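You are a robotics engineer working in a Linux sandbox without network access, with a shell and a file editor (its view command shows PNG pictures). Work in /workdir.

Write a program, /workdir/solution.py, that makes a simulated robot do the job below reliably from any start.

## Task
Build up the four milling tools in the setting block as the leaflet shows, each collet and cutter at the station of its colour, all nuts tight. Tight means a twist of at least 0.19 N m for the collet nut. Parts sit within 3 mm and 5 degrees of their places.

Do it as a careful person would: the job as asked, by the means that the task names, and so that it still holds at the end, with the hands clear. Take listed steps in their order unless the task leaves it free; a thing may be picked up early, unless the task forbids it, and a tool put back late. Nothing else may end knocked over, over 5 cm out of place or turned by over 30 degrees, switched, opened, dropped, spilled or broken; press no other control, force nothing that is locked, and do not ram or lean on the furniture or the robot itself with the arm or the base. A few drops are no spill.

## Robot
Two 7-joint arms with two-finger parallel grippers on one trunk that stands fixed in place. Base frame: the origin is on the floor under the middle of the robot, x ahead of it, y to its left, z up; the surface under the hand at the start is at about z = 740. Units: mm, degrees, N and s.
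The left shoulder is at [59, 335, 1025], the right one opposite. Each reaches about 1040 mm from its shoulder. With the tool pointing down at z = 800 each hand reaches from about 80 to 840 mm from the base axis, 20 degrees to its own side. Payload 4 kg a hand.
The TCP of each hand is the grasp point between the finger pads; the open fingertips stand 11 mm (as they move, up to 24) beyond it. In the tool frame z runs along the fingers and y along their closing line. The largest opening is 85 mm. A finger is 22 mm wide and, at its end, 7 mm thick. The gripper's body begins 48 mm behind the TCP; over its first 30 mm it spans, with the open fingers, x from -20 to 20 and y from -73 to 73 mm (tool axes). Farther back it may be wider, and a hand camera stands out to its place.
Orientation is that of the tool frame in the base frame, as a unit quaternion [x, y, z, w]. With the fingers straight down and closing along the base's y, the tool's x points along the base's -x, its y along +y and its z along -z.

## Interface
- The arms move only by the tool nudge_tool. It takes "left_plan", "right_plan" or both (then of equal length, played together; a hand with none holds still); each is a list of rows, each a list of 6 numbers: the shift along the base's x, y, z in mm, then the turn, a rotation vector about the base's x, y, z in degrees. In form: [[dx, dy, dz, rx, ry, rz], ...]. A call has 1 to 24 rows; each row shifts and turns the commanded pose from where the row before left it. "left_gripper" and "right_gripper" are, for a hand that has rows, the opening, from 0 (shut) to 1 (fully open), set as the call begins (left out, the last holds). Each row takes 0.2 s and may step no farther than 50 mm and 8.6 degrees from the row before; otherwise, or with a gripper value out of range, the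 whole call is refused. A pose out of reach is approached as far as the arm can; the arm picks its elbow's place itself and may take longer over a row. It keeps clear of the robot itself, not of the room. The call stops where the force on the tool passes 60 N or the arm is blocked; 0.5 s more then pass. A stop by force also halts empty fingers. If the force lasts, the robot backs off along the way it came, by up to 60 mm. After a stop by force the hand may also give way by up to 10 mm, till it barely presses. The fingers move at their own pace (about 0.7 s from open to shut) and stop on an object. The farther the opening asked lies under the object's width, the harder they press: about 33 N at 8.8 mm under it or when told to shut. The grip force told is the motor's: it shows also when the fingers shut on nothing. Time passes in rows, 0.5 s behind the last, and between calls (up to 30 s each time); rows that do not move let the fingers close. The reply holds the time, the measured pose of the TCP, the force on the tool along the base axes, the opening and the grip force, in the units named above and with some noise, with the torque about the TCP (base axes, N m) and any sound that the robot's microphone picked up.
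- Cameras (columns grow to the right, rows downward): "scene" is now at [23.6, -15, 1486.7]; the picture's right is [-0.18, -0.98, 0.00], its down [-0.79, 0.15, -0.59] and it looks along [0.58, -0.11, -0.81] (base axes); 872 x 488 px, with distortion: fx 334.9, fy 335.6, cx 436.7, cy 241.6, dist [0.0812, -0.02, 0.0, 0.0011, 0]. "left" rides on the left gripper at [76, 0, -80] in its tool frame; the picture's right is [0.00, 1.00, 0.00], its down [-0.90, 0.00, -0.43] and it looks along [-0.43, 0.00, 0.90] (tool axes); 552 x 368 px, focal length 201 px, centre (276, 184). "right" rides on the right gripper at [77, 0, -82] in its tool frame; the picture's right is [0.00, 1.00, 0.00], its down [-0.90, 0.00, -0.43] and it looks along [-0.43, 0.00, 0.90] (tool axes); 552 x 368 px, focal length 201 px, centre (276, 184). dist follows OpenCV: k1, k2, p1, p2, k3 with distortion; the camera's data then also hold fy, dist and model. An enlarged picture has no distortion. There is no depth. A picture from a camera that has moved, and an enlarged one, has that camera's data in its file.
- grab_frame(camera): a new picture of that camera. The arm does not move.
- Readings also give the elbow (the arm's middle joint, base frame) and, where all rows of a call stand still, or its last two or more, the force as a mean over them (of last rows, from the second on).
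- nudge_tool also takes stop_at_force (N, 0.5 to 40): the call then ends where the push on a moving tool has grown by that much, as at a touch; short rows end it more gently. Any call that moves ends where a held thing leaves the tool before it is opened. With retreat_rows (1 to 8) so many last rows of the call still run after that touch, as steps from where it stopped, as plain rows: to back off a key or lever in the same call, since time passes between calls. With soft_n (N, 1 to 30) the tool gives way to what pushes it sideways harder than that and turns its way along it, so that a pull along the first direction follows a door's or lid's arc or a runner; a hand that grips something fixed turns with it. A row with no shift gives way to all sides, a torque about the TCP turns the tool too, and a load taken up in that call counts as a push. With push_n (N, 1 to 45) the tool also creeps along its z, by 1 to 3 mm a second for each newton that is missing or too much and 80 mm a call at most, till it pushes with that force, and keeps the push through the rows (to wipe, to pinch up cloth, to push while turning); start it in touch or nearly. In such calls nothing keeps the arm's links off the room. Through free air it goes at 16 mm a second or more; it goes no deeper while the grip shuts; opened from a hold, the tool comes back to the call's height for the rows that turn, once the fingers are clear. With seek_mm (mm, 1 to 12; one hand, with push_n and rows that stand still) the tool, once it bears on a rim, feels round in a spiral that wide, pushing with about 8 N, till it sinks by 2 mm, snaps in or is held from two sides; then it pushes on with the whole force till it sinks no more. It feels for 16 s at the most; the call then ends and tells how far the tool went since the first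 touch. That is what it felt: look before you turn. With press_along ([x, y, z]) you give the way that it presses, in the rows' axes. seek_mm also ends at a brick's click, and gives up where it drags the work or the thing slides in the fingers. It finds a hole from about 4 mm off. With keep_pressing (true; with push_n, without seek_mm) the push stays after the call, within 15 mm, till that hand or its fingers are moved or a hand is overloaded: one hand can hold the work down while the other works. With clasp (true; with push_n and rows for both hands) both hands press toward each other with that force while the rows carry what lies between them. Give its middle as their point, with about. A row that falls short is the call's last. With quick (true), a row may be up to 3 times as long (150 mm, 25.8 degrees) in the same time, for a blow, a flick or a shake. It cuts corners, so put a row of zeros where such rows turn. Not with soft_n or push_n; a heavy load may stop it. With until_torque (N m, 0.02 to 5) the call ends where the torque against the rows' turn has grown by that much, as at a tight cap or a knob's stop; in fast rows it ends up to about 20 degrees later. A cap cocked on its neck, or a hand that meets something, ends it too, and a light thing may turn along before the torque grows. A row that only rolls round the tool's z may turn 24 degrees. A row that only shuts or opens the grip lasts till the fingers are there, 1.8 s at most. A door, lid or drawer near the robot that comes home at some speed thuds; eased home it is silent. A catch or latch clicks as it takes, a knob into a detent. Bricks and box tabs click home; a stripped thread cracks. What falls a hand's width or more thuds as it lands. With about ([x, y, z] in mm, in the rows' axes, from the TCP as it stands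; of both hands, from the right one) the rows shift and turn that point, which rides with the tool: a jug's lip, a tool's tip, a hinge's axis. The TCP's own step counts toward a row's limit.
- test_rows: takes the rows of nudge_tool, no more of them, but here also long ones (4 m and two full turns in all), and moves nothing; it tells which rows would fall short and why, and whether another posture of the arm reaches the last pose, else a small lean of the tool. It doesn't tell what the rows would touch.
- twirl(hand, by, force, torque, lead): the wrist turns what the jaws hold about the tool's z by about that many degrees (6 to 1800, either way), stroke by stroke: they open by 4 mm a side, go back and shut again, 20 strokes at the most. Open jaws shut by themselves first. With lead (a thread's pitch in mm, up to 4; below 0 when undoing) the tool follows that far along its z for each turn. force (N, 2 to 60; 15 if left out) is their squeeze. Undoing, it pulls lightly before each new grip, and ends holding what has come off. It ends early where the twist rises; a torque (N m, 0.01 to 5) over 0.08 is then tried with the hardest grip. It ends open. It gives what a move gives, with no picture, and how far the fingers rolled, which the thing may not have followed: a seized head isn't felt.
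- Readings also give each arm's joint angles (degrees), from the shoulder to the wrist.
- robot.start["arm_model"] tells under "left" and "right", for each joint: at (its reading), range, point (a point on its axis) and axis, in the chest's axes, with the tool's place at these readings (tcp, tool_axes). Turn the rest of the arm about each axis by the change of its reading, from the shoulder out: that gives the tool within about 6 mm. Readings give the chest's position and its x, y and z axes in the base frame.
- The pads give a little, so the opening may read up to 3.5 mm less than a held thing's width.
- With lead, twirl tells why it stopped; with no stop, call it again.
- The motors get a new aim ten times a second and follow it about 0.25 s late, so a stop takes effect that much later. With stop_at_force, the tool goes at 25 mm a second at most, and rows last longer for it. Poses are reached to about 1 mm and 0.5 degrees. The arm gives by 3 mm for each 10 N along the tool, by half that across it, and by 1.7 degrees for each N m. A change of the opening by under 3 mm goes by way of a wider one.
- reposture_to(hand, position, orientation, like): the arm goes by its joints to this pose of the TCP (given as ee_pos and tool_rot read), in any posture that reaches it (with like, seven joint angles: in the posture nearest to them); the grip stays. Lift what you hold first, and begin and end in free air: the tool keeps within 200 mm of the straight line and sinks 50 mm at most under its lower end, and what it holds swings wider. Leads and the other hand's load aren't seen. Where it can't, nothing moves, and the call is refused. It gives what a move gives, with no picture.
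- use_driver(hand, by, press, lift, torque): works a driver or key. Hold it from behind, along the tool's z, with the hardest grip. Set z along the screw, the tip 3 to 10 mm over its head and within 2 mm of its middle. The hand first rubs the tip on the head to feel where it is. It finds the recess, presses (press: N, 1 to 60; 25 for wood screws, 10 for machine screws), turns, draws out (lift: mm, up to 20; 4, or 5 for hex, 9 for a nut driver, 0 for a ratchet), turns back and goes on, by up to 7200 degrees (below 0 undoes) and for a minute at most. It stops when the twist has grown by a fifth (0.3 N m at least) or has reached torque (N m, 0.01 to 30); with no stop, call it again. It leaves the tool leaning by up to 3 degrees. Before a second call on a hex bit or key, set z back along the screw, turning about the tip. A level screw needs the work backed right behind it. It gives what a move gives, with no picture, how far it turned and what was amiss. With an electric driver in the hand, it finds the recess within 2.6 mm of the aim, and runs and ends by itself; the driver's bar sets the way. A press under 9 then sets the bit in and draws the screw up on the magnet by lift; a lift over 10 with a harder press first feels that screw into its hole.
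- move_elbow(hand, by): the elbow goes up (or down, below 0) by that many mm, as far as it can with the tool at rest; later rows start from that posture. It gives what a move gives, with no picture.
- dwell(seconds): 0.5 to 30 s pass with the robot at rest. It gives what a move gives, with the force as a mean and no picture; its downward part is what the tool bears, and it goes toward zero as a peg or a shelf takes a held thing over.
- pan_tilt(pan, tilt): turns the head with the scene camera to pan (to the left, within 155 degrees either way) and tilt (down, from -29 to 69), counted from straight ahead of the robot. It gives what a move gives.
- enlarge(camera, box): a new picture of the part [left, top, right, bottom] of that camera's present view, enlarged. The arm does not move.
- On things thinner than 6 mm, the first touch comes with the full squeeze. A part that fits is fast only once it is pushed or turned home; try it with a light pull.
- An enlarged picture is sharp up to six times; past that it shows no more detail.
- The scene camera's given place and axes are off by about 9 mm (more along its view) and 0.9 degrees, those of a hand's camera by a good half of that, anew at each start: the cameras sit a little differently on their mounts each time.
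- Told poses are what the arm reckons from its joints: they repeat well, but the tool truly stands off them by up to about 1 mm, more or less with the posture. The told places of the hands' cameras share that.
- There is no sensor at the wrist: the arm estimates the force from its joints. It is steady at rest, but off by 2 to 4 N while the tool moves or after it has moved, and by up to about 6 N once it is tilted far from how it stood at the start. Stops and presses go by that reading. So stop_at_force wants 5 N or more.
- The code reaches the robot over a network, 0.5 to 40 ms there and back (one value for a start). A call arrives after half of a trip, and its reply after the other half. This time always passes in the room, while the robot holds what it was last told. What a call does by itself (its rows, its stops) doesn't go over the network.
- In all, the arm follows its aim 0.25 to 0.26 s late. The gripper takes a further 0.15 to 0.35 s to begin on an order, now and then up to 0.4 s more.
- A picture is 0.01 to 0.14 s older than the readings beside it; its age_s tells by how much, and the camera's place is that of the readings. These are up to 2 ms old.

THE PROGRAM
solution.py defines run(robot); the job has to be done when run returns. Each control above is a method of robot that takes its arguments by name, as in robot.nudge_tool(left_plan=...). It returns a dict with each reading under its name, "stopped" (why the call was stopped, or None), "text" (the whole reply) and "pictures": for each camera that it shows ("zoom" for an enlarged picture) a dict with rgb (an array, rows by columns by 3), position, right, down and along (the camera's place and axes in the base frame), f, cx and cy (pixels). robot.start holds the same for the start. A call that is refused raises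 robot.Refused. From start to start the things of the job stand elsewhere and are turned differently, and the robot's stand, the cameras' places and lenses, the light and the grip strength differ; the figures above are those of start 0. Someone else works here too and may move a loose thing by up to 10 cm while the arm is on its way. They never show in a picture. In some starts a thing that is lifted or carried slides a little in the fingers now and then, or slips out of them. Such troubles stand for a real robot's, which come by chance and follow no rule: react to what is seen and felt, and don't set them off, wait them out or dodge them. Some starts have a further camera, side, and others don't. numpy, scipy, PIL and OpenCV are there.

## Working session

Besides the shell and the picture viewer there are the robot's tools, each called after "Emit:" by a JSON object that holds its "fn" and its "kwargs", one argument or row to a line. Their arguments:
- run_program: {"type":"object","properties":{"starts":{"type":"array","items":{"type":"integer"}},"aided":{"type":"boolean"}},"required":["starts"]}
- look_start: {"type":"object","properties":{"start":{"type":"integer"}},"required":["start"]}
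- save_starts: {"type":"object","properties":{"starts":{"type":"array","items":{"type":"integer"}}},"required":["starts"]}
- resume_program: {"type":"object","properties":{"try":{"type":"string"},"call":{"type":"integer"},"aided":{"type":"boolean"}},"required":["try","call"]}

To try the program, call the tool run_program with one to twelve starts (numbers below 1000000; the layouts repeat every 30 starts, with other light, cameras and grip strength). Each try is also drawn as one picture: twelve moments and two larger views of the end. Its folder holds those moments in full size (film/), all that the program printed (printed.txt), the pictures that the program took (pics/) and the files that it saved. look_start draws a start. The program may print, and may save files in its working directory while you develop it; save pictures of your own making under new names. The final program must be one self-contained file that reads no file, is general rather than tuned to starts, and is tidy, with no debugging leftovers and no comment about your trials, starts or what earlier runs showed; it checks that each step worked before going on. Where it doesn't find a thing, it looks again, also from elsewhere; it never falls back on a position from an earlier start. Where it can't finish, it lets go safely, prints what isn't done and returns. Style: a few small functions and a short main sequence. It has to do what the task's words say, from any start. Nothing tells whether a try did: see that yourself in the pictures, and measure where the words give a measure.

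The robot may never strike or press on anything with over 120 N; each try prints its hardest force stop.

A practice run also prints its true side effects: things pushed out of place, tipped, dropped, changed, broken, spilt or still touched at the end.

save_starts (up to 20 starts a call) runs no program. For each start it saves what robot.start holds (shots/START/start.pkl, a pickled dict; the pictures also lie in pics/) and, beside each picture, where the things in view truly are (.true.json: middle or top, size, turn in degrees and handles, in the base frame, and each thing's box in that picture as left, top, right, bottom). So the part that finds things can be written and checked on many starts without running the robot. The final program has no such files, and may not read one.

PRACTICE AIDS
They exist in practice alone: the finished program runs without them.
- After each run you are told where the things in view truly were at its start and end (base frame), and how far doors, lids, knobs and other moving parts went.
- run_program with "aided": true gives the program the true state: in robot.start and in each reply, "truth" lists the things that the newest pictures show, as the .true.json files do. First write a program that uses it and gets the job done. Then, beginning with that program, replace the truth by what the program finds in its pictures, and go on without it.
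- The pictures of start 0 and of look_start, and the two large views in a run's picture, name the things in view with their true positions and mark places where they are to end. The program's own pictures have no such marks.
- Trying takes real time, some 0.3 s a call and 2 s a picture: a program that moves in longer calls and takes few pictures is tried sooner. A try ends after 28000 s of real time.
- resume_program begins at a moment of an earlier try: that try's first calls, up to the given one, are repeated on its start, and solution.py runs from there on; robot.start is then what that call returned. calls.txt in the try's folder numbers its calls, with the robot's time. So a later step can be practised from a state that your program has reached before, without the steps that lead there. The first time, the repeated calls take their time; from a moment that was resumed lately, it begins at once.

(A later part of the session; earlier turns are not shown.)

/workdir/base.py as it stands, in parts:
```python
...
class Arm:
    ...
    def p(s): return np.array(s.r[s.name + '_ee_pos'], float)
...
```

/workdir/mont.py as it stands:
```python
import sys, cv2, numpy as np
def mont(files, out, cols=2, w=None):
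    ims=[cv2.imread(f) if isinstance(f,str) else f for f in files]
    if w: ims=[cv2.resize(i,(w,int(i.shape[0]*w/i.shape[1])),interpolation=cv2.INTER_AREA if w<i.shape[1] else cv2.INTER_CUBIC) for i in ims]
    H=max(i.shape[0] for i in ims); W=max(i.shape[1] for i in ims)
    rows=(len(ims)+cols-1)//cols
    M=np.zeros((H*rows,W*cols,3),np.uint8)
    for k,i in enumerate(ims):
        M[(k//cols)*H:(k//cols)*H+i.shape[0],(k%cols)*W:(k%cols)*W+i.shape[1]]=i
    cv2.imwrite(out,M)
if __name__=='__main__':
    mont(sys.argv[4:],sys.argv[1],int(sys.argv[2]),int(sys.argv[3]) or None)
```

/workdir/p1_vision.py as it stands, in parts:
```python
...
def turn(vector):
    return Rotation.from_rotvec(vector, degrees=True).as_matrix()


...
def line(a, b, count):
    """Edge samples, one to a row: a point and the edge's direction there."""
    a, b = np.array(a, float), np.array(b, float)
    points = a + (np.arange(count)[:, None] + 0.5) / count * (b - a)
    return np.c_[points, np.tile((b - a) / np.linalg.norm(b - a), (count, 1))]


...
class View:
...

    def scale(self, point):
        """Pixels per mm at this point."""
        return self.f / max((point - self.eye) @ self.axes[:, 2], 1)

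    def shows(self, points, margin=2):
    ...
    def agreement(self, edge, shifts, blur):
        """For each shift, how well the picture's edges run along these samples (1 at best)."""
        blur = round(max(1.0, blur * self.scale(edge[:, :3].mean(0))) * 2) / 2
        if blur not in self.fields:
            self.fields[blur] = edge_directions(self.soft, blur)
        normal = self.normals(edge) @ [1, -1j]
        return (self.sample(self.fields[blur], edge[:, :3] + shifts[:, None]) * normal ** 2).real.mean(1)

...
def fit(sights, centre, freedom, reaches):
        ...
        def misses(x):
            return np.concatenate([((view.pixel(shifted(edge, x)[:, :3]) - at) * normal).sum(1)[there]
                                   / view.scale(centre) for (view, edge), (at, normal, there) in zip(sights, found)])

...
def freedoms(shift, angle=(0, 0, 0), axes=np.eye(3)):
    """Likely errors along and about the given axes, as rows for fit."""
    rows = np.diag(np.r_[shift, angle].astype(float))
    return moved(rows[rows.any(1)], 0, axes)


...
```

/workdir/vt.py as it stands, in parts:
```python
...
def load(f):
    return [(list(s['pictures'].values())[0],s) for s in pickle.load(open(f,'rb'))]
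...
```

```bash
cd /workdir && cat t.py && cat vt.py && python3 -c "
import numpy as np; np.set_printoptions(precision=2,suppress=True); print(np.load('fingcal.npy'))"
```

```text
from p1_vision import *
import pickle,time
np.set_printoptions(precision=2, suppress=True, linewidth=180)
ref=np.load('fingcal.npy')[7:].reshape(-1,6); i=0; M={}
for s in (1,2,3,7,12,18):
    S=pickle.load(open(f'runs/006_start{s}/shots.pkl','rb'))
    for hand in('left','right'):
        L=[r for r in S if r['hand']==hand and r['tag']=='f85'][:2]; a=L[0]['arm']
        t=time.time()
        m,q=mount_error([View(r['pictures']['zoom'],np.zeros(6)) for r in L],np.array(a[hand+'_ee_pos']),Rotation.from_quat(a[hand+'_tool_rot']).as_matrix())
        print(s,hand,m,m-ref[i],round(q,2),round(time.time()-t,2)); i+=1; M[s,hand]=m
S=pickle.load(open('s003.pkl','rb')); L=S[2:4]; a=L[0]['arm']; hand='right'
m,q=mount_error([View(r['pictures']['zoom'],np.zeros(6)) for r in L],np.array(a[hand+'_ee_pos']),Rotation.from_quat(a[hand+'_tool_rot']).as_matrix()); print(m,q); M[0,'right']=m
pickle.dump(M,open('mounts.pkl','wb'))
import pickle, cv2, numpy as np
from scipy.spatial.transform import Rotation as Rot
from scipy.optimize import least_squares
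from scipy.ndimage import map_coordinates, gaussian_filter
from mont import mont
np.set_printoptions(precision=2, suppress=True, linewidth=180)
class View:
    def __init__(s, pic, cal=np.zeros(6)):
        s.pic=pic; s.rgb=pic['rgb']; s.f=pic['f']; s.c=np.array([pic['cx']-.5,pic['cy']-.5])
        s.R0=Rot.from_matrix(np.array([pic['right'],pic['down'],pic['along']]).T).as_matrix(); s.p0=np.array(pic['position'],float)
        s.set(cal)
    def set(s,cal):
        s.p=s.p0+s.R0@cal[:3]; s.R=s.R0@Rot.from_rotvec(cal[3:6],degrees=True).as_matrix(); return s
    def px(s,P):
        q=(np.asarray(P,float)-s.p)@s.R
        return s.c+s.f*q[...,:2]/q[...,2:]
    def ray(s,uv):
        uv=np.asarray(uv,float)
        return np.concatenate([(uv-s.c)/s.f,np.ones(uv.shape[:-1]+(1,))],-1)@s.R.T
    def hit(s,uv,z):
        d=s.ray(uv); return s.p+d*((z-s.p[2])/d[...,2:])
    def plane(s,o,a,b,w,h,res):
        U,V=np.meshgrid((np.arange(w)-w/2)*res,(np.arange(h)-h/2)*res)
        uv=s.px(np.array(o)+U[...,None]*np.array(a)+V[...,None]*np.array(b)).astype(np.float32)
        return cv2.remap(s.rgb,uv[...,0],uv[...,1],cv2.INTER_LINEAR)
def load(f):
    return [(list(s['pictures'].values())[0],s) for s in pickle.load(open(f,'rb'))]
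def edges(v, P, T, reach, sign=0, least=4.):
    """P points, T nearby points along the curve; returns found px, normals, strength"""
    a=v.px(P); t=v.px(P+T*.05)-a; t/=np.linalg.norm(t,axis=1)[:,None]
    n=np.c_[t[:,1],-t[:,0]]
    s=np.arange(-reach-1,reach+1.01,.5)
    g=a[:,None]+s[None,:,None]*n[:,None]
    if not hasattr(v,'sm'): v.sm=cv2.GaussianBlur(v.rgb.astype(np.float32),(0,0),.8)
    I=cv2.remap(v.sm,g[...,0].astype(np.float32),g[...,1].astype(np.float32),cv2.INTER_CUBIC)
    D=I[:,2:]-I[:,:-2]
    G=np.linalg.norm(D,axis=2) if sign==0 else sign*D.sum(2)/1.73
    k=np.clip(G.argmax(1),1,G.shape[1]-2); r=np.arange(len(k))
    l,c,u=G[r,k-1],G[r,k],G[r,k+1]
    off=s[k+1]+.5*np.clip(.5*(l-u)/np.minimum(l-2*c+u,-1e-6),-1,1)
    h,w=v.rgb.shape[:2]
    ok=(c>least)&(c>=l)&(c>=u)&(a>reach+2).all(1)&(a<[w-reach-3,h-reach-3]).all(1)
    return a+off[:,None]*n,n,ok
def circle(r,z,n=48,c=(0,0)):
    a=np.arange(n)*2*np.pi/n
    return np.c_[c[0]+r*np.cos(a),c[1]+r*np.sin(a),np.full(n,z)],np.c_[-np.sin(a),np.cos(a),0*a]
def line(a,b,n):
    a,b=np.array(a,float),np.array(b,float); t=(np.arange(n)+.5)/n
    return a+t[:,None]*(b-a),np.tile((b-a)/np.linalg.norm(b-a),(n,1))
def join(L): return np.vstack([l[0] for l in L]),np.vstack([l[1] for l in L])
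def rz(a): return Rot.from_euler('z',a,degrees=True).as_matrix()
def draw(v,P,im=None,col=(0,255,0)):
    im=v.rgb[...,::-1].copy() if im is None else im
    for u in v.px(P):
        if np.isfinite(u).all() and abs(u).max()<2000:
            x,y=int(round(u[0])),int(round(u[1]))
            if 0<=x<im.shape[1] and 0<=y<im.shape[0]: im[y,x]=col
    return im
def field(v,blur,eps=1.5):
    key=('f',round(blur,1))
    d=v.__dict__.setdefault('cache',{})
    if key not in d:
        I=cv2.GaussianBlur(np.sqrt(v.rgb.astype(np.float32))*16,(0,0),blur)
        gx=cv2.Sobel(I,-1,1,0)/8*blur; gy=cv2.Sobel(I,-1,0,1)/8*blur
        xx,yy,xy=(gx*gx).mean(2),(gy*gy).mean(2),(gx*gy).mean(2)
        d[key]=((xx-yy)+2j*xy)/(xx+yy+eps**2)
    return d[key]
def match(v,P,T,shifts,blur):
    t=v.px(P+.05*T)-v.px(P); n=t[:,1]-1j*t[:,0]; n=np.conj(n/abs(n))**2
    a=np.rint(v.px(P[None]+shifts[:,None])).astype(int); h,w=v.rgb.shape[:2]
    ok=(a[...,0]>=0)&(a[...,1]>=0)&(a[...,0]<w)&(a[...,1]<h)
    F=field(v,blur)[np.clip(a[...,1],0,h-1),np.clip(a[...,0],0,w-1)]
    return ((F*n).real*ok).sum(1)
def grid(*axes): return np.stack(np.meshgrid(*axes,indexing='ij'),-1).reshape(-1,len(axes))
[ 1.87  6.93 37.59  0.3  10.57 -0.4   8.65  6.63 -2.92 -1.14  0.17  0.22
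 -0.41  2.04  2.64 -3.92  0.12  0.07  0.05  0.32  0.16 -2.8  -0.51  0.52
 -0.21 -2.62  4.78 -7.42  0.36  0.6   0.25  1.65  0.36 11.6  -0.51 -0.52
  0.48 -0.87  1.67  5.65 -0.09 -0.34 -0.65  1.81 -4.79 -2.22  0.15  0.12
  0.01  2.91  2.36 -1.55 -0.11 -0.1  -0.49  0.98 -0.87 -4.14 -0.26  0.19
 -0.07 -4.7  -4.3  -9.44  0.22 -0.23  0.12  3.05 -1.03  3.4  -0.46 -0.4
  0.02  2.17  2.88 -6.59  0.03  0.12  0.51]
```

View /workdir/start0/pics/000_scene.png

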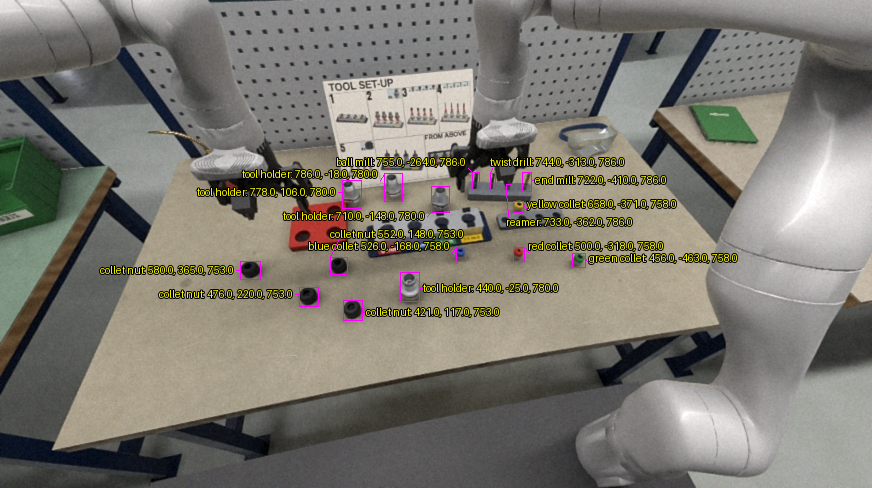

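```bash
cd /workdir && python3 t.py; python3 -c "
import scipy; print(scipy.__version__)
from p1_vision import *
print(freedoms([3]*3,[.4]*3)); print(turn([0,0,.4]))"
```

```text
1 left [ 7.44 -3.   -1.28  0.    0.   -0.  ] [ 0.81 -0.08 -0.14 -0.17 -0.22  0.41] 0.74 0.3
1 right [ 2.13  2.39 -3.86 -0.   -0.    0.  ] [ 0.1  -0.25  0.06 -0.13 -0.07 -0.05] 0.95 0.25
2 left [ 1.6   0.99 -2.99 -0.   -0.    0.  ] [ 1.28  0.83 -0.19  0.51 -0.52  0.21] 0.92 0.25
2 right [-1.66  3.97 -7.26  0.    0.    0.  ] [ 0.96 -0.81  0.16 -0.36 -0.59 -0.25] 0.74 0.25
3 left [ 0.29  1.21 11.21 -0.   -0.    0.  ] [-1.36  0.84 -0.39  0.51  0.51 -0.47] 0.67 0.26
3 right [-0.85  2.16  4.75 -0.    0.   -0.  ] [ 0.02  0.49 -0.89  0.09  0.34  0.65] 0.72 0.25
7 left [ 2.08 -5.15 -2.16  0.   -0.    0.  ] [ 0.28 -0.36  0.05 -0.15 -0.13 -0.01] 0.77 0.26
7 right [ 3.14  2.63 -1.69 -0.    0.   -0.  ] [ 0.24  0.27 -0.15  0.11  0.11  0.49] 0.79 0.26
12 left [ 1.39 -0.42 -4.29  0.    0.   -0.  ] [ 0.41  0.46 -0.14  0.26 -0.19  0.06] 0.93 0.32
12 right [-5.28 -4.7  -9.26 -0.   -0.    0.  ] [-0.59 -0.4   0.18 -0.22  0.22 -0.12] 0.93 0.26
18 left [ 2.25 -0.35  3.06 -0.   -0.   -0.  ] [-0.8   0.69 -0.34  0.46  0.4  -0.03] 0.79 0.25
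18 right [ 1.97  2.61 -6.36  0.   -0.    0.01] [-0.2  -0.27  0.23 -0.03 -0.13 -0.5 ] 0.8 0.24
[-1.64 -0.43  4.74 -0.    0.   -0.  ] 0.4606050732751845
1.16.1
[[3.  0.  0.  0.  0.  0. ]
 [0.  3.  0.  0.  0.  0. ]
 [0.  0.  3.  0.  0.  0. ]
 [0.  0.  0.  0.4 0.  0. ]
 [0.  0.  0.  0.  0.4 0. ]
 [0.  0.  0.  0.  0.  0.4]]
[[ 0.99997563 -0.00698126  0.        ]
 [ 0.00698126  0.99997563  0.        ]
 [ 0.          0.          1.        ]]
```

```bash
cd /workdir && python3 - <<'E'
s=open('p1_vision.py').read()
s=s.replace('''    def scale(self, point):
        """Pixels per mm at this point."""
        return self.f / max((point - self.eye) @ self.axes[:, 2], 1)
''','''    def scale(self, points):
        """Pixels per mm at the middle of these points."""
        return self.f / max((np.atleast_2d(points)[:, :3].mean(0) - self.eye) @ self.axes[:, 2], 1)
''')
s=s.replace('self.scale(edge[:, :3].mean(0))','self.scale(edge)').replace('view.scale(centre)','view.scale(edge)')
open('p1_vision.py','w').write(s)
E
python3 t.py
```

```text
1 left [ 6.77 -2.55 -1.27  0.4   0.14 -0.42] [ 0.14  0.36 -0.12  0.23 -0.08 -0.01] 0.81 0.31
1 right [ 1.99  2.71 -3.93  0.16  0.08  0.04] [-0.05  0.07 -0.01  0.04  0.01 -0.01] 0.97 0.25
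2 left [ 0.69  0.39 -2.84 -0.37  0.38 -0.12] [ 0.37  0.23 -0.04  0.13 -0.14  0.08] 0.93 0.24
2 right [-2.55  4.88 -7.44  0.42  0.57  0.27] [ 0.08  0.1  -0.02  0.06 -0.03  0.02] 0.95 0.24
3 left [ 1.3   0.65 11.51 -0.32 -0.39  0.36] [-0.35  0.28 -0.09  0.19  0.12 -0.11] 0.74 0.25
3 right [-0.57  1.91  5.59  0.06 -0.45 -0.56] [ 0.3   0.24 -0.06  0.15 -0.11  0.09] 0.87 0.25
7 left [ 1.84 -4.71 -2.15  0.25  0.1   0.01] [ 0.04  0.08  0.06  0.1  -0.02  0.  ] 0.77 0.24
7 right [ 2.93  2.46 -1.56 -0.05 -0.11 -0.49] [ 0.02  0.1  -0.02  0.06 -0.    0.  ] 0.95 0.24
12 left [ 0.93 -0.81 -4.17 -0.23  0.21 -0.08] [-0.05  0.06 -0.02  0.03  0.01 -0.02] 0.94 0.24
12 right [-5.12 -4.16 -9.46  0.3  -0.07  0.05] [-0.42  0.13 -0.02  0.08  0.16 -0.08] 0.93 0.27
18 left [ 2.68 -0.99  3.47 -0.4  -0.3  -0.16] [-0.37  0.04  0.06  0.06  0.1  -0.18] 0.82 0.24
18 right [ 1.99  3.1  -6.66  0.17  0.18  0.46] [-0.18  0.22 -0.07  0.13  0.06 -0.04] 0.95 0.24
[-1.15 -0.12  4.56  0.13  0.    0.47] 0.6118875859134423
```

```bash
cd /workdir && ls shots/0 shots/0/pics; python3 - <<'E'
import pickle,cv2,numpy as np,json,glob
from mont import mont
ims=[]
for s in range(20):
    d=pickle.load(open(f'shots/{s}/start.pkl','rb')); p=d['pictures']['scene']
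    X,Y=np.meshgrid(np.arange(1150,250,-2.5),np.arange(650,-900,-2.5),indexing='ij')
    P=np.stack([X,Y,740+0*X],-1)-np.array(p['position'])
    q=np.stack([P@np.array(p[k]) for k in('right','down','along')],-1)
    K=np.array([[p['f'],0,p['cx']],[0,p.get('fy',p['f']),p['cy']],[0,0,1]])
    uv,_=cv2.projectPoints(q.reshape(-1,3),np.zeros(3),np.zeros(3),K,np.array(p.get('dist',[0]*5),float))
    uv=uv.reshape(X.shape+(2,)).astype(np.float32)
    im=cv2.remap(p['rgb'][...,::-1].copy(),uv[...,0],uv[...,1],cv2.INTER_LINEAR)
    cv2.putText(im,str(s),(5,25),0,.9,(0,255,255),2)
    for x in (400,600,800,1000): cv2.line(im,(0,int((1150-x)/2.5)),(12,int((1150-x)/2.5)),(0,255,255),1)
    ims.append(im)
mont(ims[:9],'v/o1.png',3); mont(ims[9:],'v/o2.png',3)
E
```

```text
shots/0:
pics
start.pkl

shots/0/pics:
000_left.json
000_left.png
000_left.true.json
000_right.json
000_right.png
000_right.true.json
000_scene.json
000_scene.png
000_scene.true.json
```

View /workdir/v/o1.png

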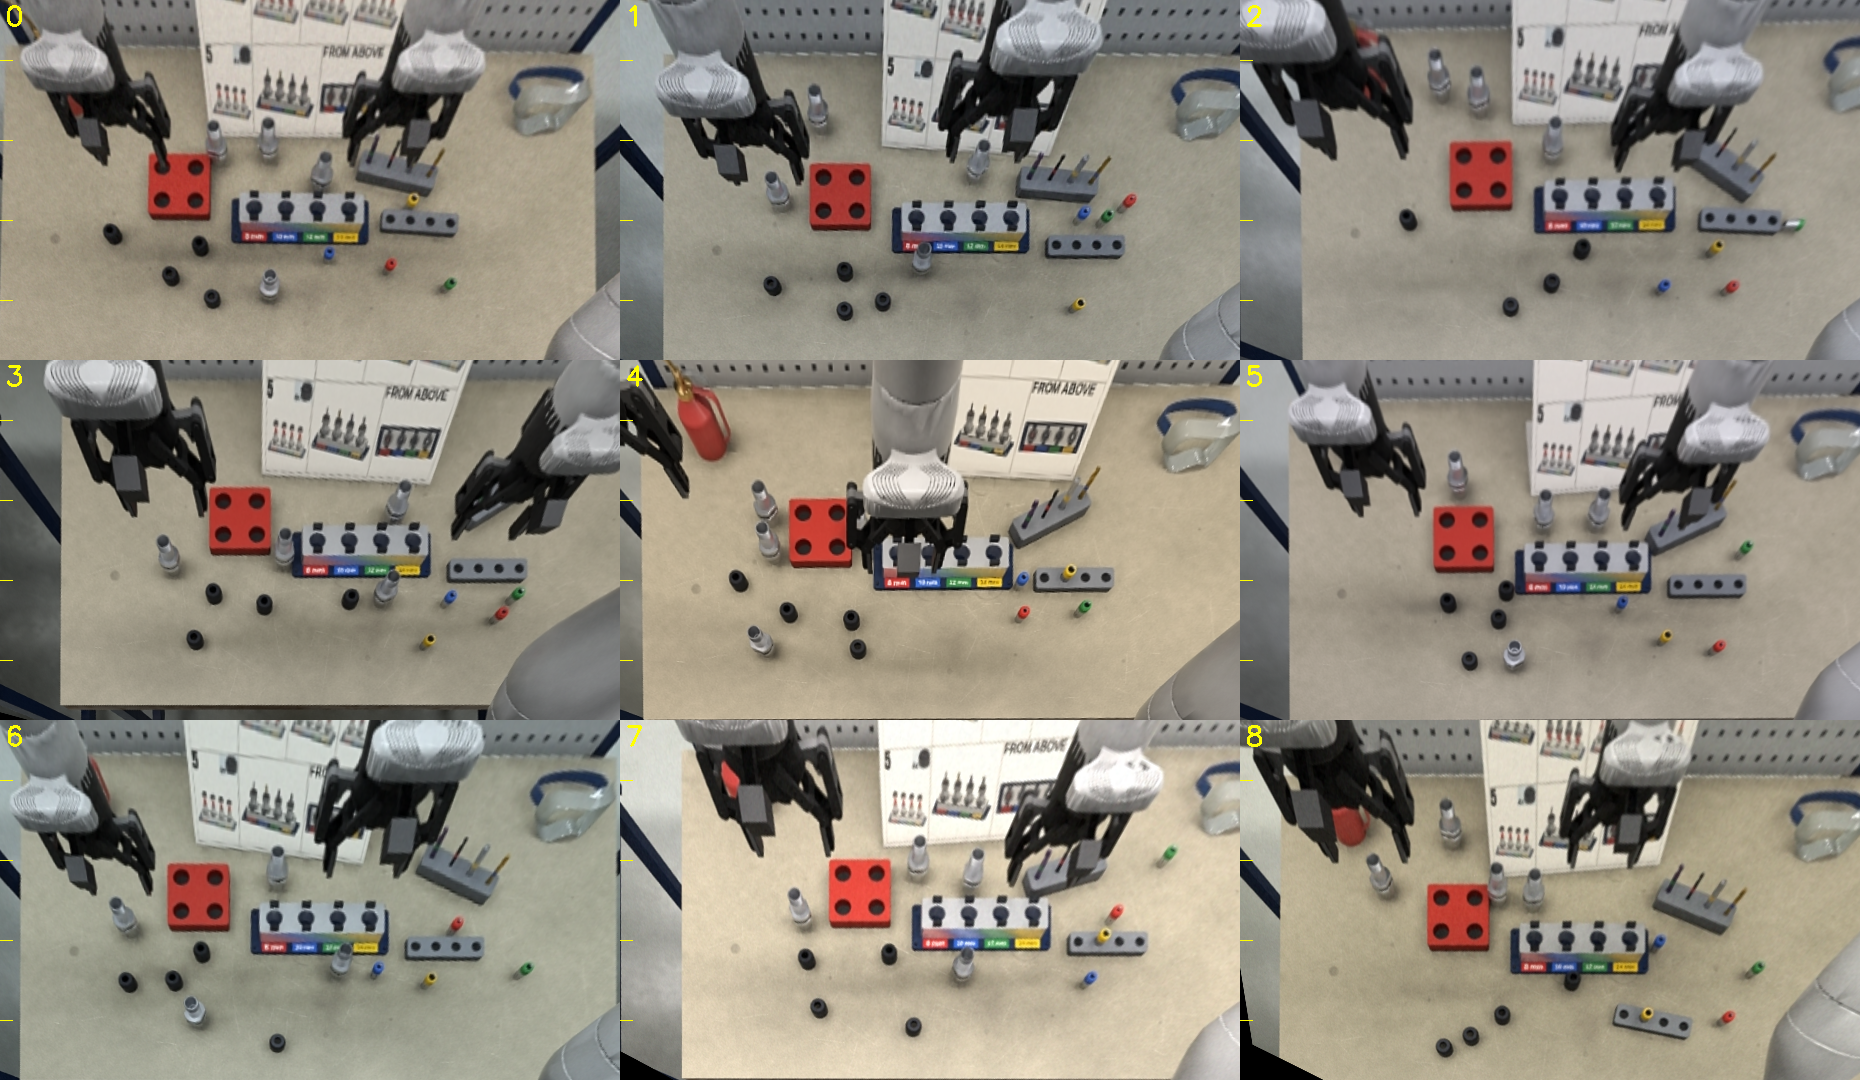

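View /workdir/v/o2.png

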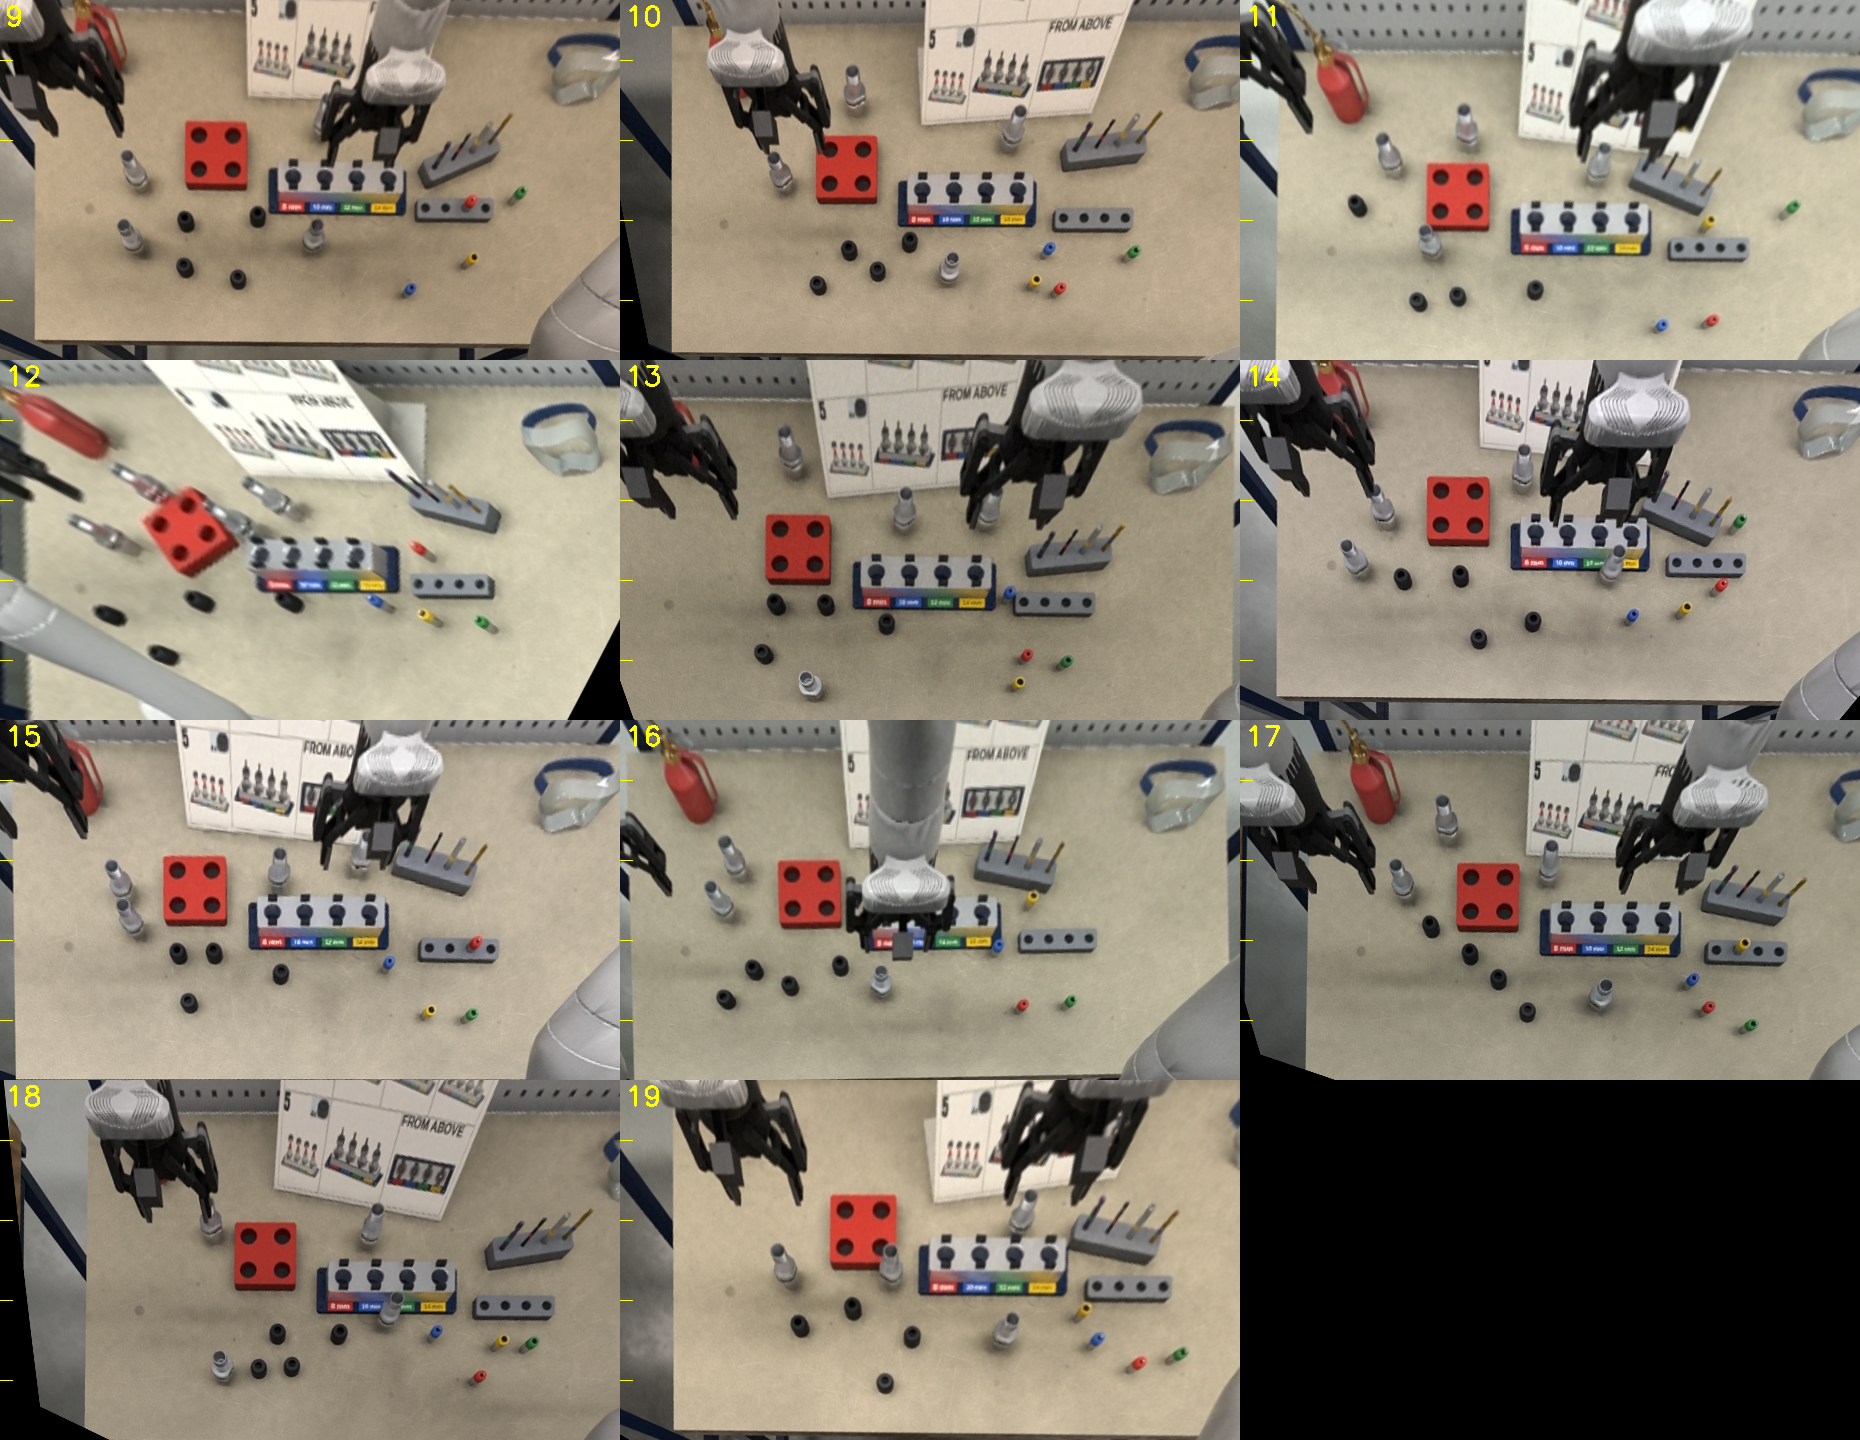

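```bash
cd /workdir
python3 - <<'E'
import pickle,numpy as np
np.set_printoptions(precision=2, suppress=True, linewidth=180)
print(np.load('cal003.npy')[:12])
for f in ('s003.pkl','s004.pkl'):
    S=pickle.load(open(f,'rb'))
    for i,r in enumerate(S):
        k,p=list(r['pictures'].items())[0]; a=r.get('arm',r)
        if f=='s003.pkl' and i<19: continue
        print(f[:4],i,k,round(p['f']),np.array(p['position']).round(),np.array(p['along']).round(2),a.get('right_grip_width'),[(t['name'][:6],t['centre']) for t in r.get('truth',[])][:0])
E
```

```text
[628.77 -98.67 749.29  -0.1   60.31  21.29  48.52  29.75  20.7    1.76  19.23  35.11]
s003 19 zoom 832 [ 404.  -23. 1006.] [ 0.   -0.01 -1.  ] 85.2 []
s003 20 zoom 794 [324. -26. 962.] [ 0.43 -0.   -0.9 ] 85.2 []
s003 21 zoom 782 [228. -24. 804.] [ 0.94  0.01 -0.33] 85.2 []
s003 22 zoom 756 [241. -76. 797.] [ 0.92  0.24 -0.31] 85.2 []
s003 23 zoom 1195 [ 464. -317.  955.] [ 0.01 -0.01 -1.  ] 85.2 []
s003 24 zoom 1195 [ 403. -317.  903.] [ 0.43 -0.   -0.9 ] 85.2 []
s003 25 zoom 1182 [ 352. -318.  824.] [ 0.85  0.01 -0.53] 85.2 []
s003 26 zoom 558 [ 643. -337.  981.] [ 0.43 -0.   -0.9 ] 85.2 []
s003 27 zoom 975 [ 643. -338.  981.] [ 0.43 -0.   -0.9 ] 85.2 []
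s003 28 zoom 983 [ 643. -338.  981.] [ 0.43 -0.   -0.9 ] 85.2 []
s003 29 zoom 1043 [ 643. -338.  981.] [ 0.43 -0.   -0.9 ] 85.2 []
s003 30 zoom 958 [ 643. -338.  981.] [ 0.43 -0.   -0.9 ] 85.2 []
s003 31 zoom 507 [ 559. -336.  863.] [ 0.91 -0.01 -0.41] 85.2 []
s003 32 zoom 914 [ 559. -336.  863.] [ 0.91 -0.01 -0.41] 85.2 []
s003 33 zoom 882 [ 559. -336.  863.] [ 0.91 -0.01 -0.41] 85.2 []
s003 34 zoom 1010 [ 559. -336.  864.] [ 0.91 -0.01 -0.41] 85.2 []
s003 35 zoom 868 [ 559. -336.  864.] [ 0.91 -0.01 -0.41] 85.2 []
s003 36 right 201 [ 425. -330. 1083.] [ 0.42  0.01 -0.91] None []
s003 37 right 201 [ 425. -330. 1083.] [ 0.42  0.01 -0.91] None []
s003 38 right 201 [ 425. -330. 1083.] [ 0.42  0.01 -0.91] None []
s003 39 right 201 [ 425. -330. 1083.] [ 0.42  0.01 -0.91] None []
s003 40 right 201 [ 425. -330. 1083.] [ 0.42  0.01 -0.91] None []
s003 41 zoom 1195 [441. 220. 954.] [ 0. -0. -1.] 0.0 []
s003 42 zoom 1145 [384. 219. 900.] [ 0.43  0.01 -0.9 ] 0.0 []
s003 43 zoom 1089 [326. 219. 823.] [ 0.85  0.   -0.53] 0.0 []
s004 0 zoom 494 [392.  34. 982.] [ 0.27 -0.33 -0.9 ] 30.4 []
s004 1 zoom 465 [678. -77. 971.] [-0.27 -0.34 -0.9 ] 30.4 []
s004 2 zoom 756 [ 553. -137. 1002.] [ 0.42 -0.   -0.91] 50.5 []
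s004 3 zoom 823 [ 378. -463.  992.] [ 0.44  0.   -0.9 ] 0.0 []
s004 4 zoom 656 [ 552. -138.  977.] [ 0.43  0.   -0.9 ] 0.0 []
s004 5 zoom 975 [ 553. -136. 1001.] [ 0.42  0.   -0.91] 45.0 []
s004 6 zoom 607 [ 666. -264. 1017.] [ 0.57  0.   -0.82] 12.1 []
s004 7 zoom 712 [ 539. -136. 1002.] [ 0.58  0.   -0.81] 12.1 []
s004 8 zoom 805 [ 553. -137. 1033.] [ 0.42  0.   -0.91] 34.7 []
s004 9 zoom 1195 [344. 118. 932.] [ 0.43  0.01 -0.9 ] 60.1 []
s004 10 zoom 748 [ 344.  116. 1032.] [ 0.43 -0.   -0.9 ] 39.1 []
s004 11 zoom 526 [ 553. -138. 1012.] [ 0.43  0.   -0.9 ] 39.1 []
s004 12 zoom 871 [ 552. -136. 1031.] [ 0.43  0.   -0.9 ] 57.7 []
```

```bash
cd /workdir && python3 - <<'E'
import pickle,numpy as np,cv2
from mont import mont
S=pickle.load(open('s003.pkl','rb')); T=pickle.load(open('s004.pkl','rb'))
g=lambda r:(255*(list(r['pictures'].values())[0]['rgb'][:,92:460,::-1]/255.)**.7).astype(np.uint8)
mont([g(S[i]) for i in (20,21,24,25,32,33,34,35)]+[g(T[i]) for i in (0,7,9,10,11,12,8)],'v/a.png',5)
E
```

```text
(no output)
```

View /workdir/v/a.png

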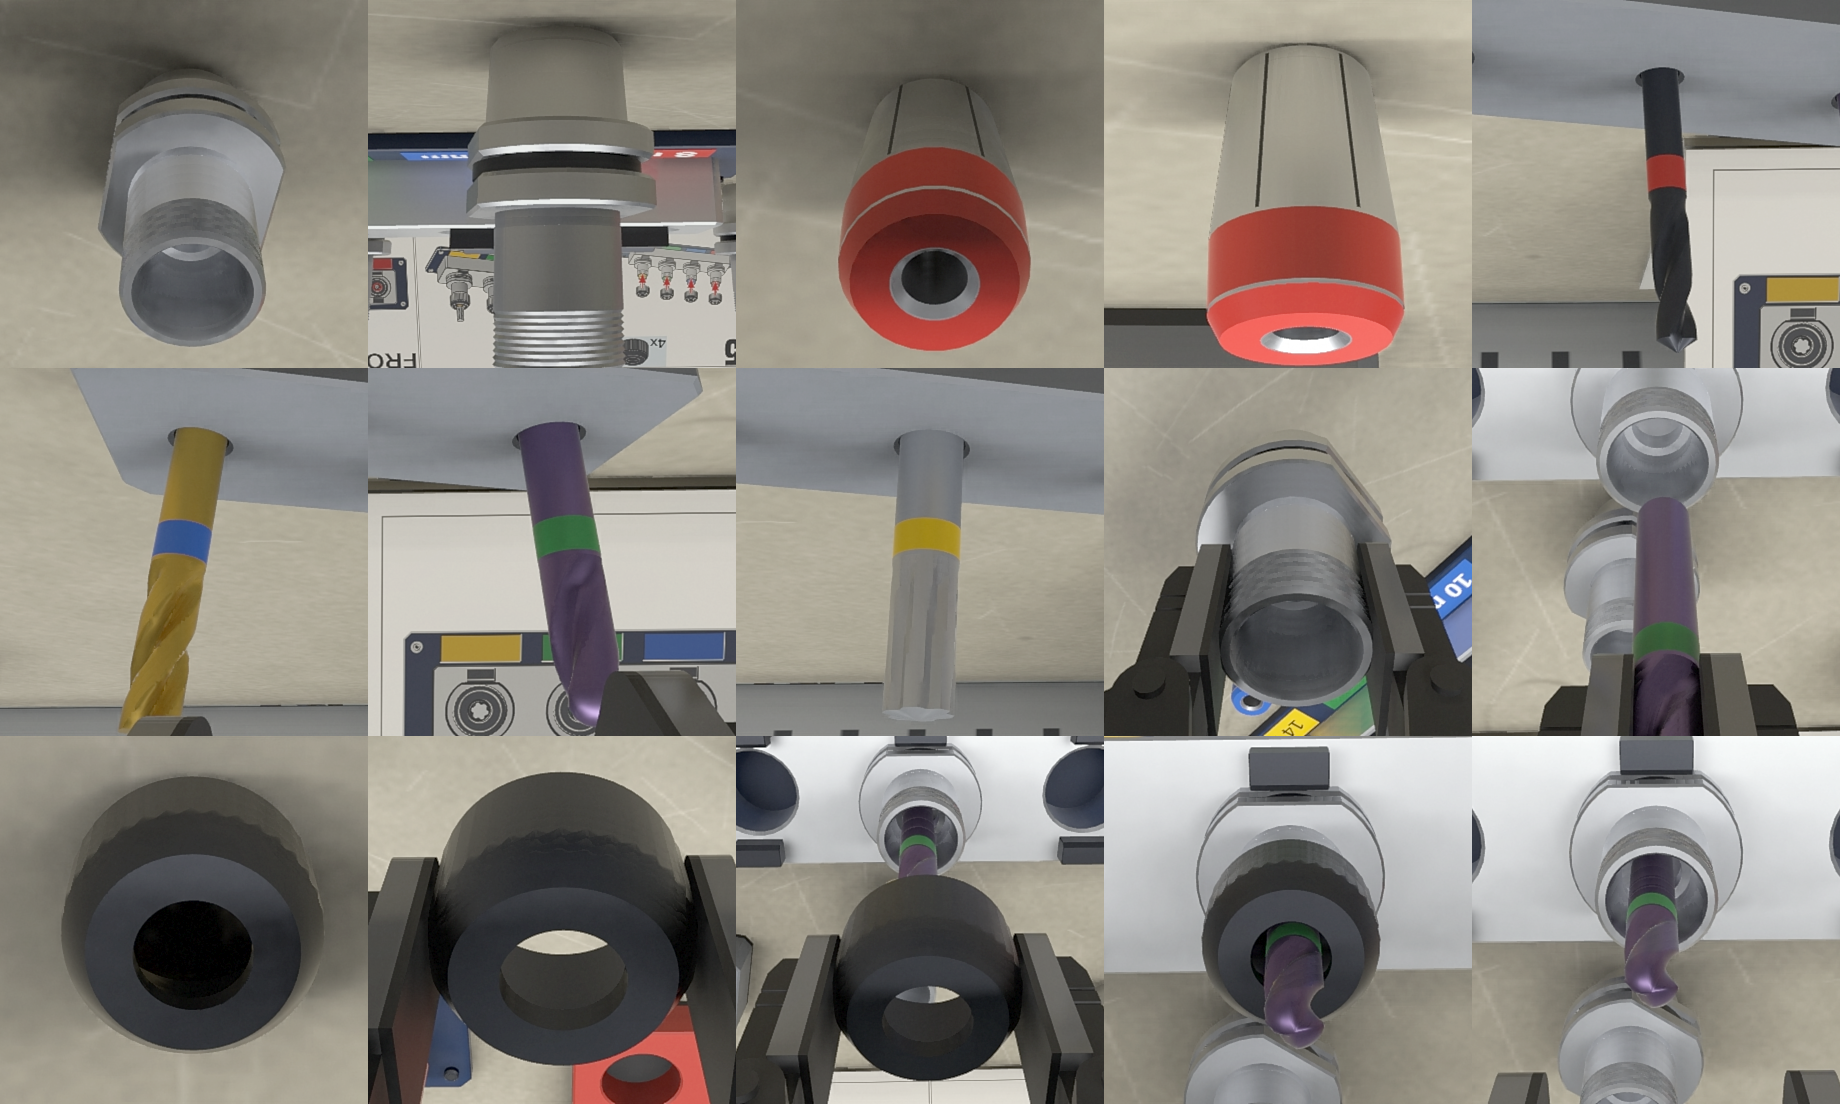

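```bash
cd /workdir && cat > t.py <<'E'
from p1_vision import *
import pickle
from scipy.optimize import least_squares
from mont import mont
np.set_printoptions(precision=2, suppress=True, linewidth=180)
S=pickle.load(open('s003.pkl','rb')); T=pickle.load(open('s004.pkl','rb'))
pic=lambda r:list(r['pictures'].values())[0]
print(np.load('cal003.npy')[12:].reshape(-1,6) if (len(np.load('cal003.npy'))-12)%6==0 else np.load('cal003.npy'))
for i in (36,37,38,39,40):
    r=S[i]; print(i,r.get('right_grip_width'),r.get('right_ee_pos'), list(r.keys())[:6])
for r in (S[19],T[9],T[2],T[12]):
    print([(t['name'],t['centre'],t.get('yaw')) for t in r['truth']][:20])
E
python3 t.py
```

```text
[[-0.07 -1.31  4.37  0.   -0.04  0.55]
 [ 0.25  0.05  0.17 -0.   -0.05 -0.03]
 [-0.35 -0.11  0.31 -0.07  0.09  0.03]
 [ 0.55  0.25 -0.82  0.26 -0.07  0.25]
 [ 0.4  -0.32  0.19  0.05  0.02 -0.04]
 [ 0.31  0.36 -0.07  0.01  0.04 -0.05]
 [-1.39 -0.19 -0.73 -0.06  0.09 -0.01]
 [-0.94 -0.02  0.53 -0.04 -0.18 -0.01]]
36 None None ['stopped', 'text', 'taken', 'truth', 'pictures']
37 None None ['stopped', 'text', 'taken', 'truth', 'pictures']
38 None None ['stopped', 'text', 'taken', 'truth', 'pictures']
39 None None ['stopped', 'text', 'taken', 'truth', 'pictures']
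40 None None ['stopped', 'text', 'taken', 'truth', 'pictures']
[('tool holder', [440.0, -25.0, 780.0], -12.0), ('red collet', [500.0, -318.0, 758.0], 28.0), ('twist drill', [744.0, -313.0, 786.0], -103.0), ('tool holder', [786.0, -18.0, 780.0], 33.0), ('blue collet', [526.0, -168.0, 758.0], 2.0), ('end mill', [722.0, -410.0, 786.0], -103.0), ('tool holder', [710.0, -148.0, 780.0], 56.0), ('green collet', [456.0, -463.0, 758.0], -40.0), ('ball mill', [755.0, -264.0, 786.0], -103.0), ('tool holder', [778.0, 106.0, 780.0], -108.0), ('yellow collet', [658.0, -371.0, 758.0], 157.0), ('reamer', [733.0, -362.0, 786.0], -103.0), ('collet nut', [580.0, 365.0, 753.0], 0.0), ('collet nut', [552.0, 148.0, 753.0], 175.0), ('collet nut', [476.0, 220.0, 753.0], -127.0), ('collet nut', [421.0, 117.0, 753.0], -80.0)]
[('tool holder', [630.0, -138.0, 793.0], -90.0), ('red collet', [500.0, -318.0, 758.0], 28.0), ('twist drill', [744.0, -313.0, 786.0], -103.0), ('tool holder', [786.0, -18.0, 780.0], 33.0), ('blue collet', [526.0, -168.0, 758.0], 2.0), ('end mill', [722.0, -410.0, 786.0], -103.0), ('tool holder', [710.0, -148.0, 780.0], 56.0), ('green collet', [339.0, -462.0, 752.0], 86.0), ('ball mill', [629.0, -140.0, 844.0], -97.0), ('tool holder', [778.0, 106.0, 780.0], -108.0), ('yellow collet', [658.0, -371.0, 758.0], 157.0), ('reamer', [733.0, -362.0, 786.0], -103.0), ('collet nut', [580.0, 365.0, 753.0], 0.0), ('collet nut', [552.0, 148.0, 753.0], 175.0), ('collet nut', [476.0, 220.0, 753.0], -127.0), ('collet nut', [421.0, 117.0, 753.0], -80.0)]
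[('tool holder', [630.0, -138.0, 793.0], -90.0), ('red collet', [500.0, -318.0, 758.0], 28.0), ('twist drill', [744.0, -313.0, 786.0], -103.0), ('tool holder', [786.0, -18.0, 780.0], 33.0), ('blue collet', [526.0, -168.0, 758.0], 2.0), ('end mill', [722.0, -410.0, 786.0], -103.0), ('tool holder', [710.0, -148.0, 780.0], 56.0), ('green collet', [456.0, -463.0, 758.0], -40.0), ('ball mill', [755.0, -264.0, 786.0], -103.0), ('tool holder', [778.0, 106.0, 780.0], -108.0), ('yellow collet', [658.0, -371.0, 758.0], 157.0), ('reamer', [733.0, -362.0, 786.0], -103.0), ('collet nut', [580.0, 365.0, 753.0], 0.0), ('collet nut', [552.0, 148.0, 753.0], 175.0), ('collet nut', [476.0, 220.0, 753.0], -127.0), ('collet nut', [421.0, 117.0, 753.0], -80.0)]
[('tool holder', [630.0, -138.0, 793.0], -90.0), ('red collet', [500.0, -318.0, 758.0], 28.0), ('twist drill', [744.0, -313.0, 786.0], -103.0), ('tool holder', [786.0, -18.0, 780.0], 33.0), ('blue collet', [526.0, -168.0, 758.0], 2.0), ('end mill', [722.0, -410.0, 786.0], -103.0), ('tool holder', [710.0, -148.0, 780.0], 56.0), ('green collet', [339.0, -462.0, 752.0], 86.0), ('ball mill', [629.0, -137.0, 844.0], -94.0), ('tool holder', [778.0, 106.0, 780.0], -108.0), ('yellow collet', [658.0, -371.0, 758.0], 157.0), ('reamer', [733.0, -362.0, 786.0], -103.0), ('collet nut', [580.0, 365.0, 753.0], 0.0), ('collet nut', [552.0, 148.0, 753.0], 175.0), ('collet nut', [476.0, 220.0, 753.0], -127.0), ('collet nut', [630.0, -138.0, 838.0], 104.0)]
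```

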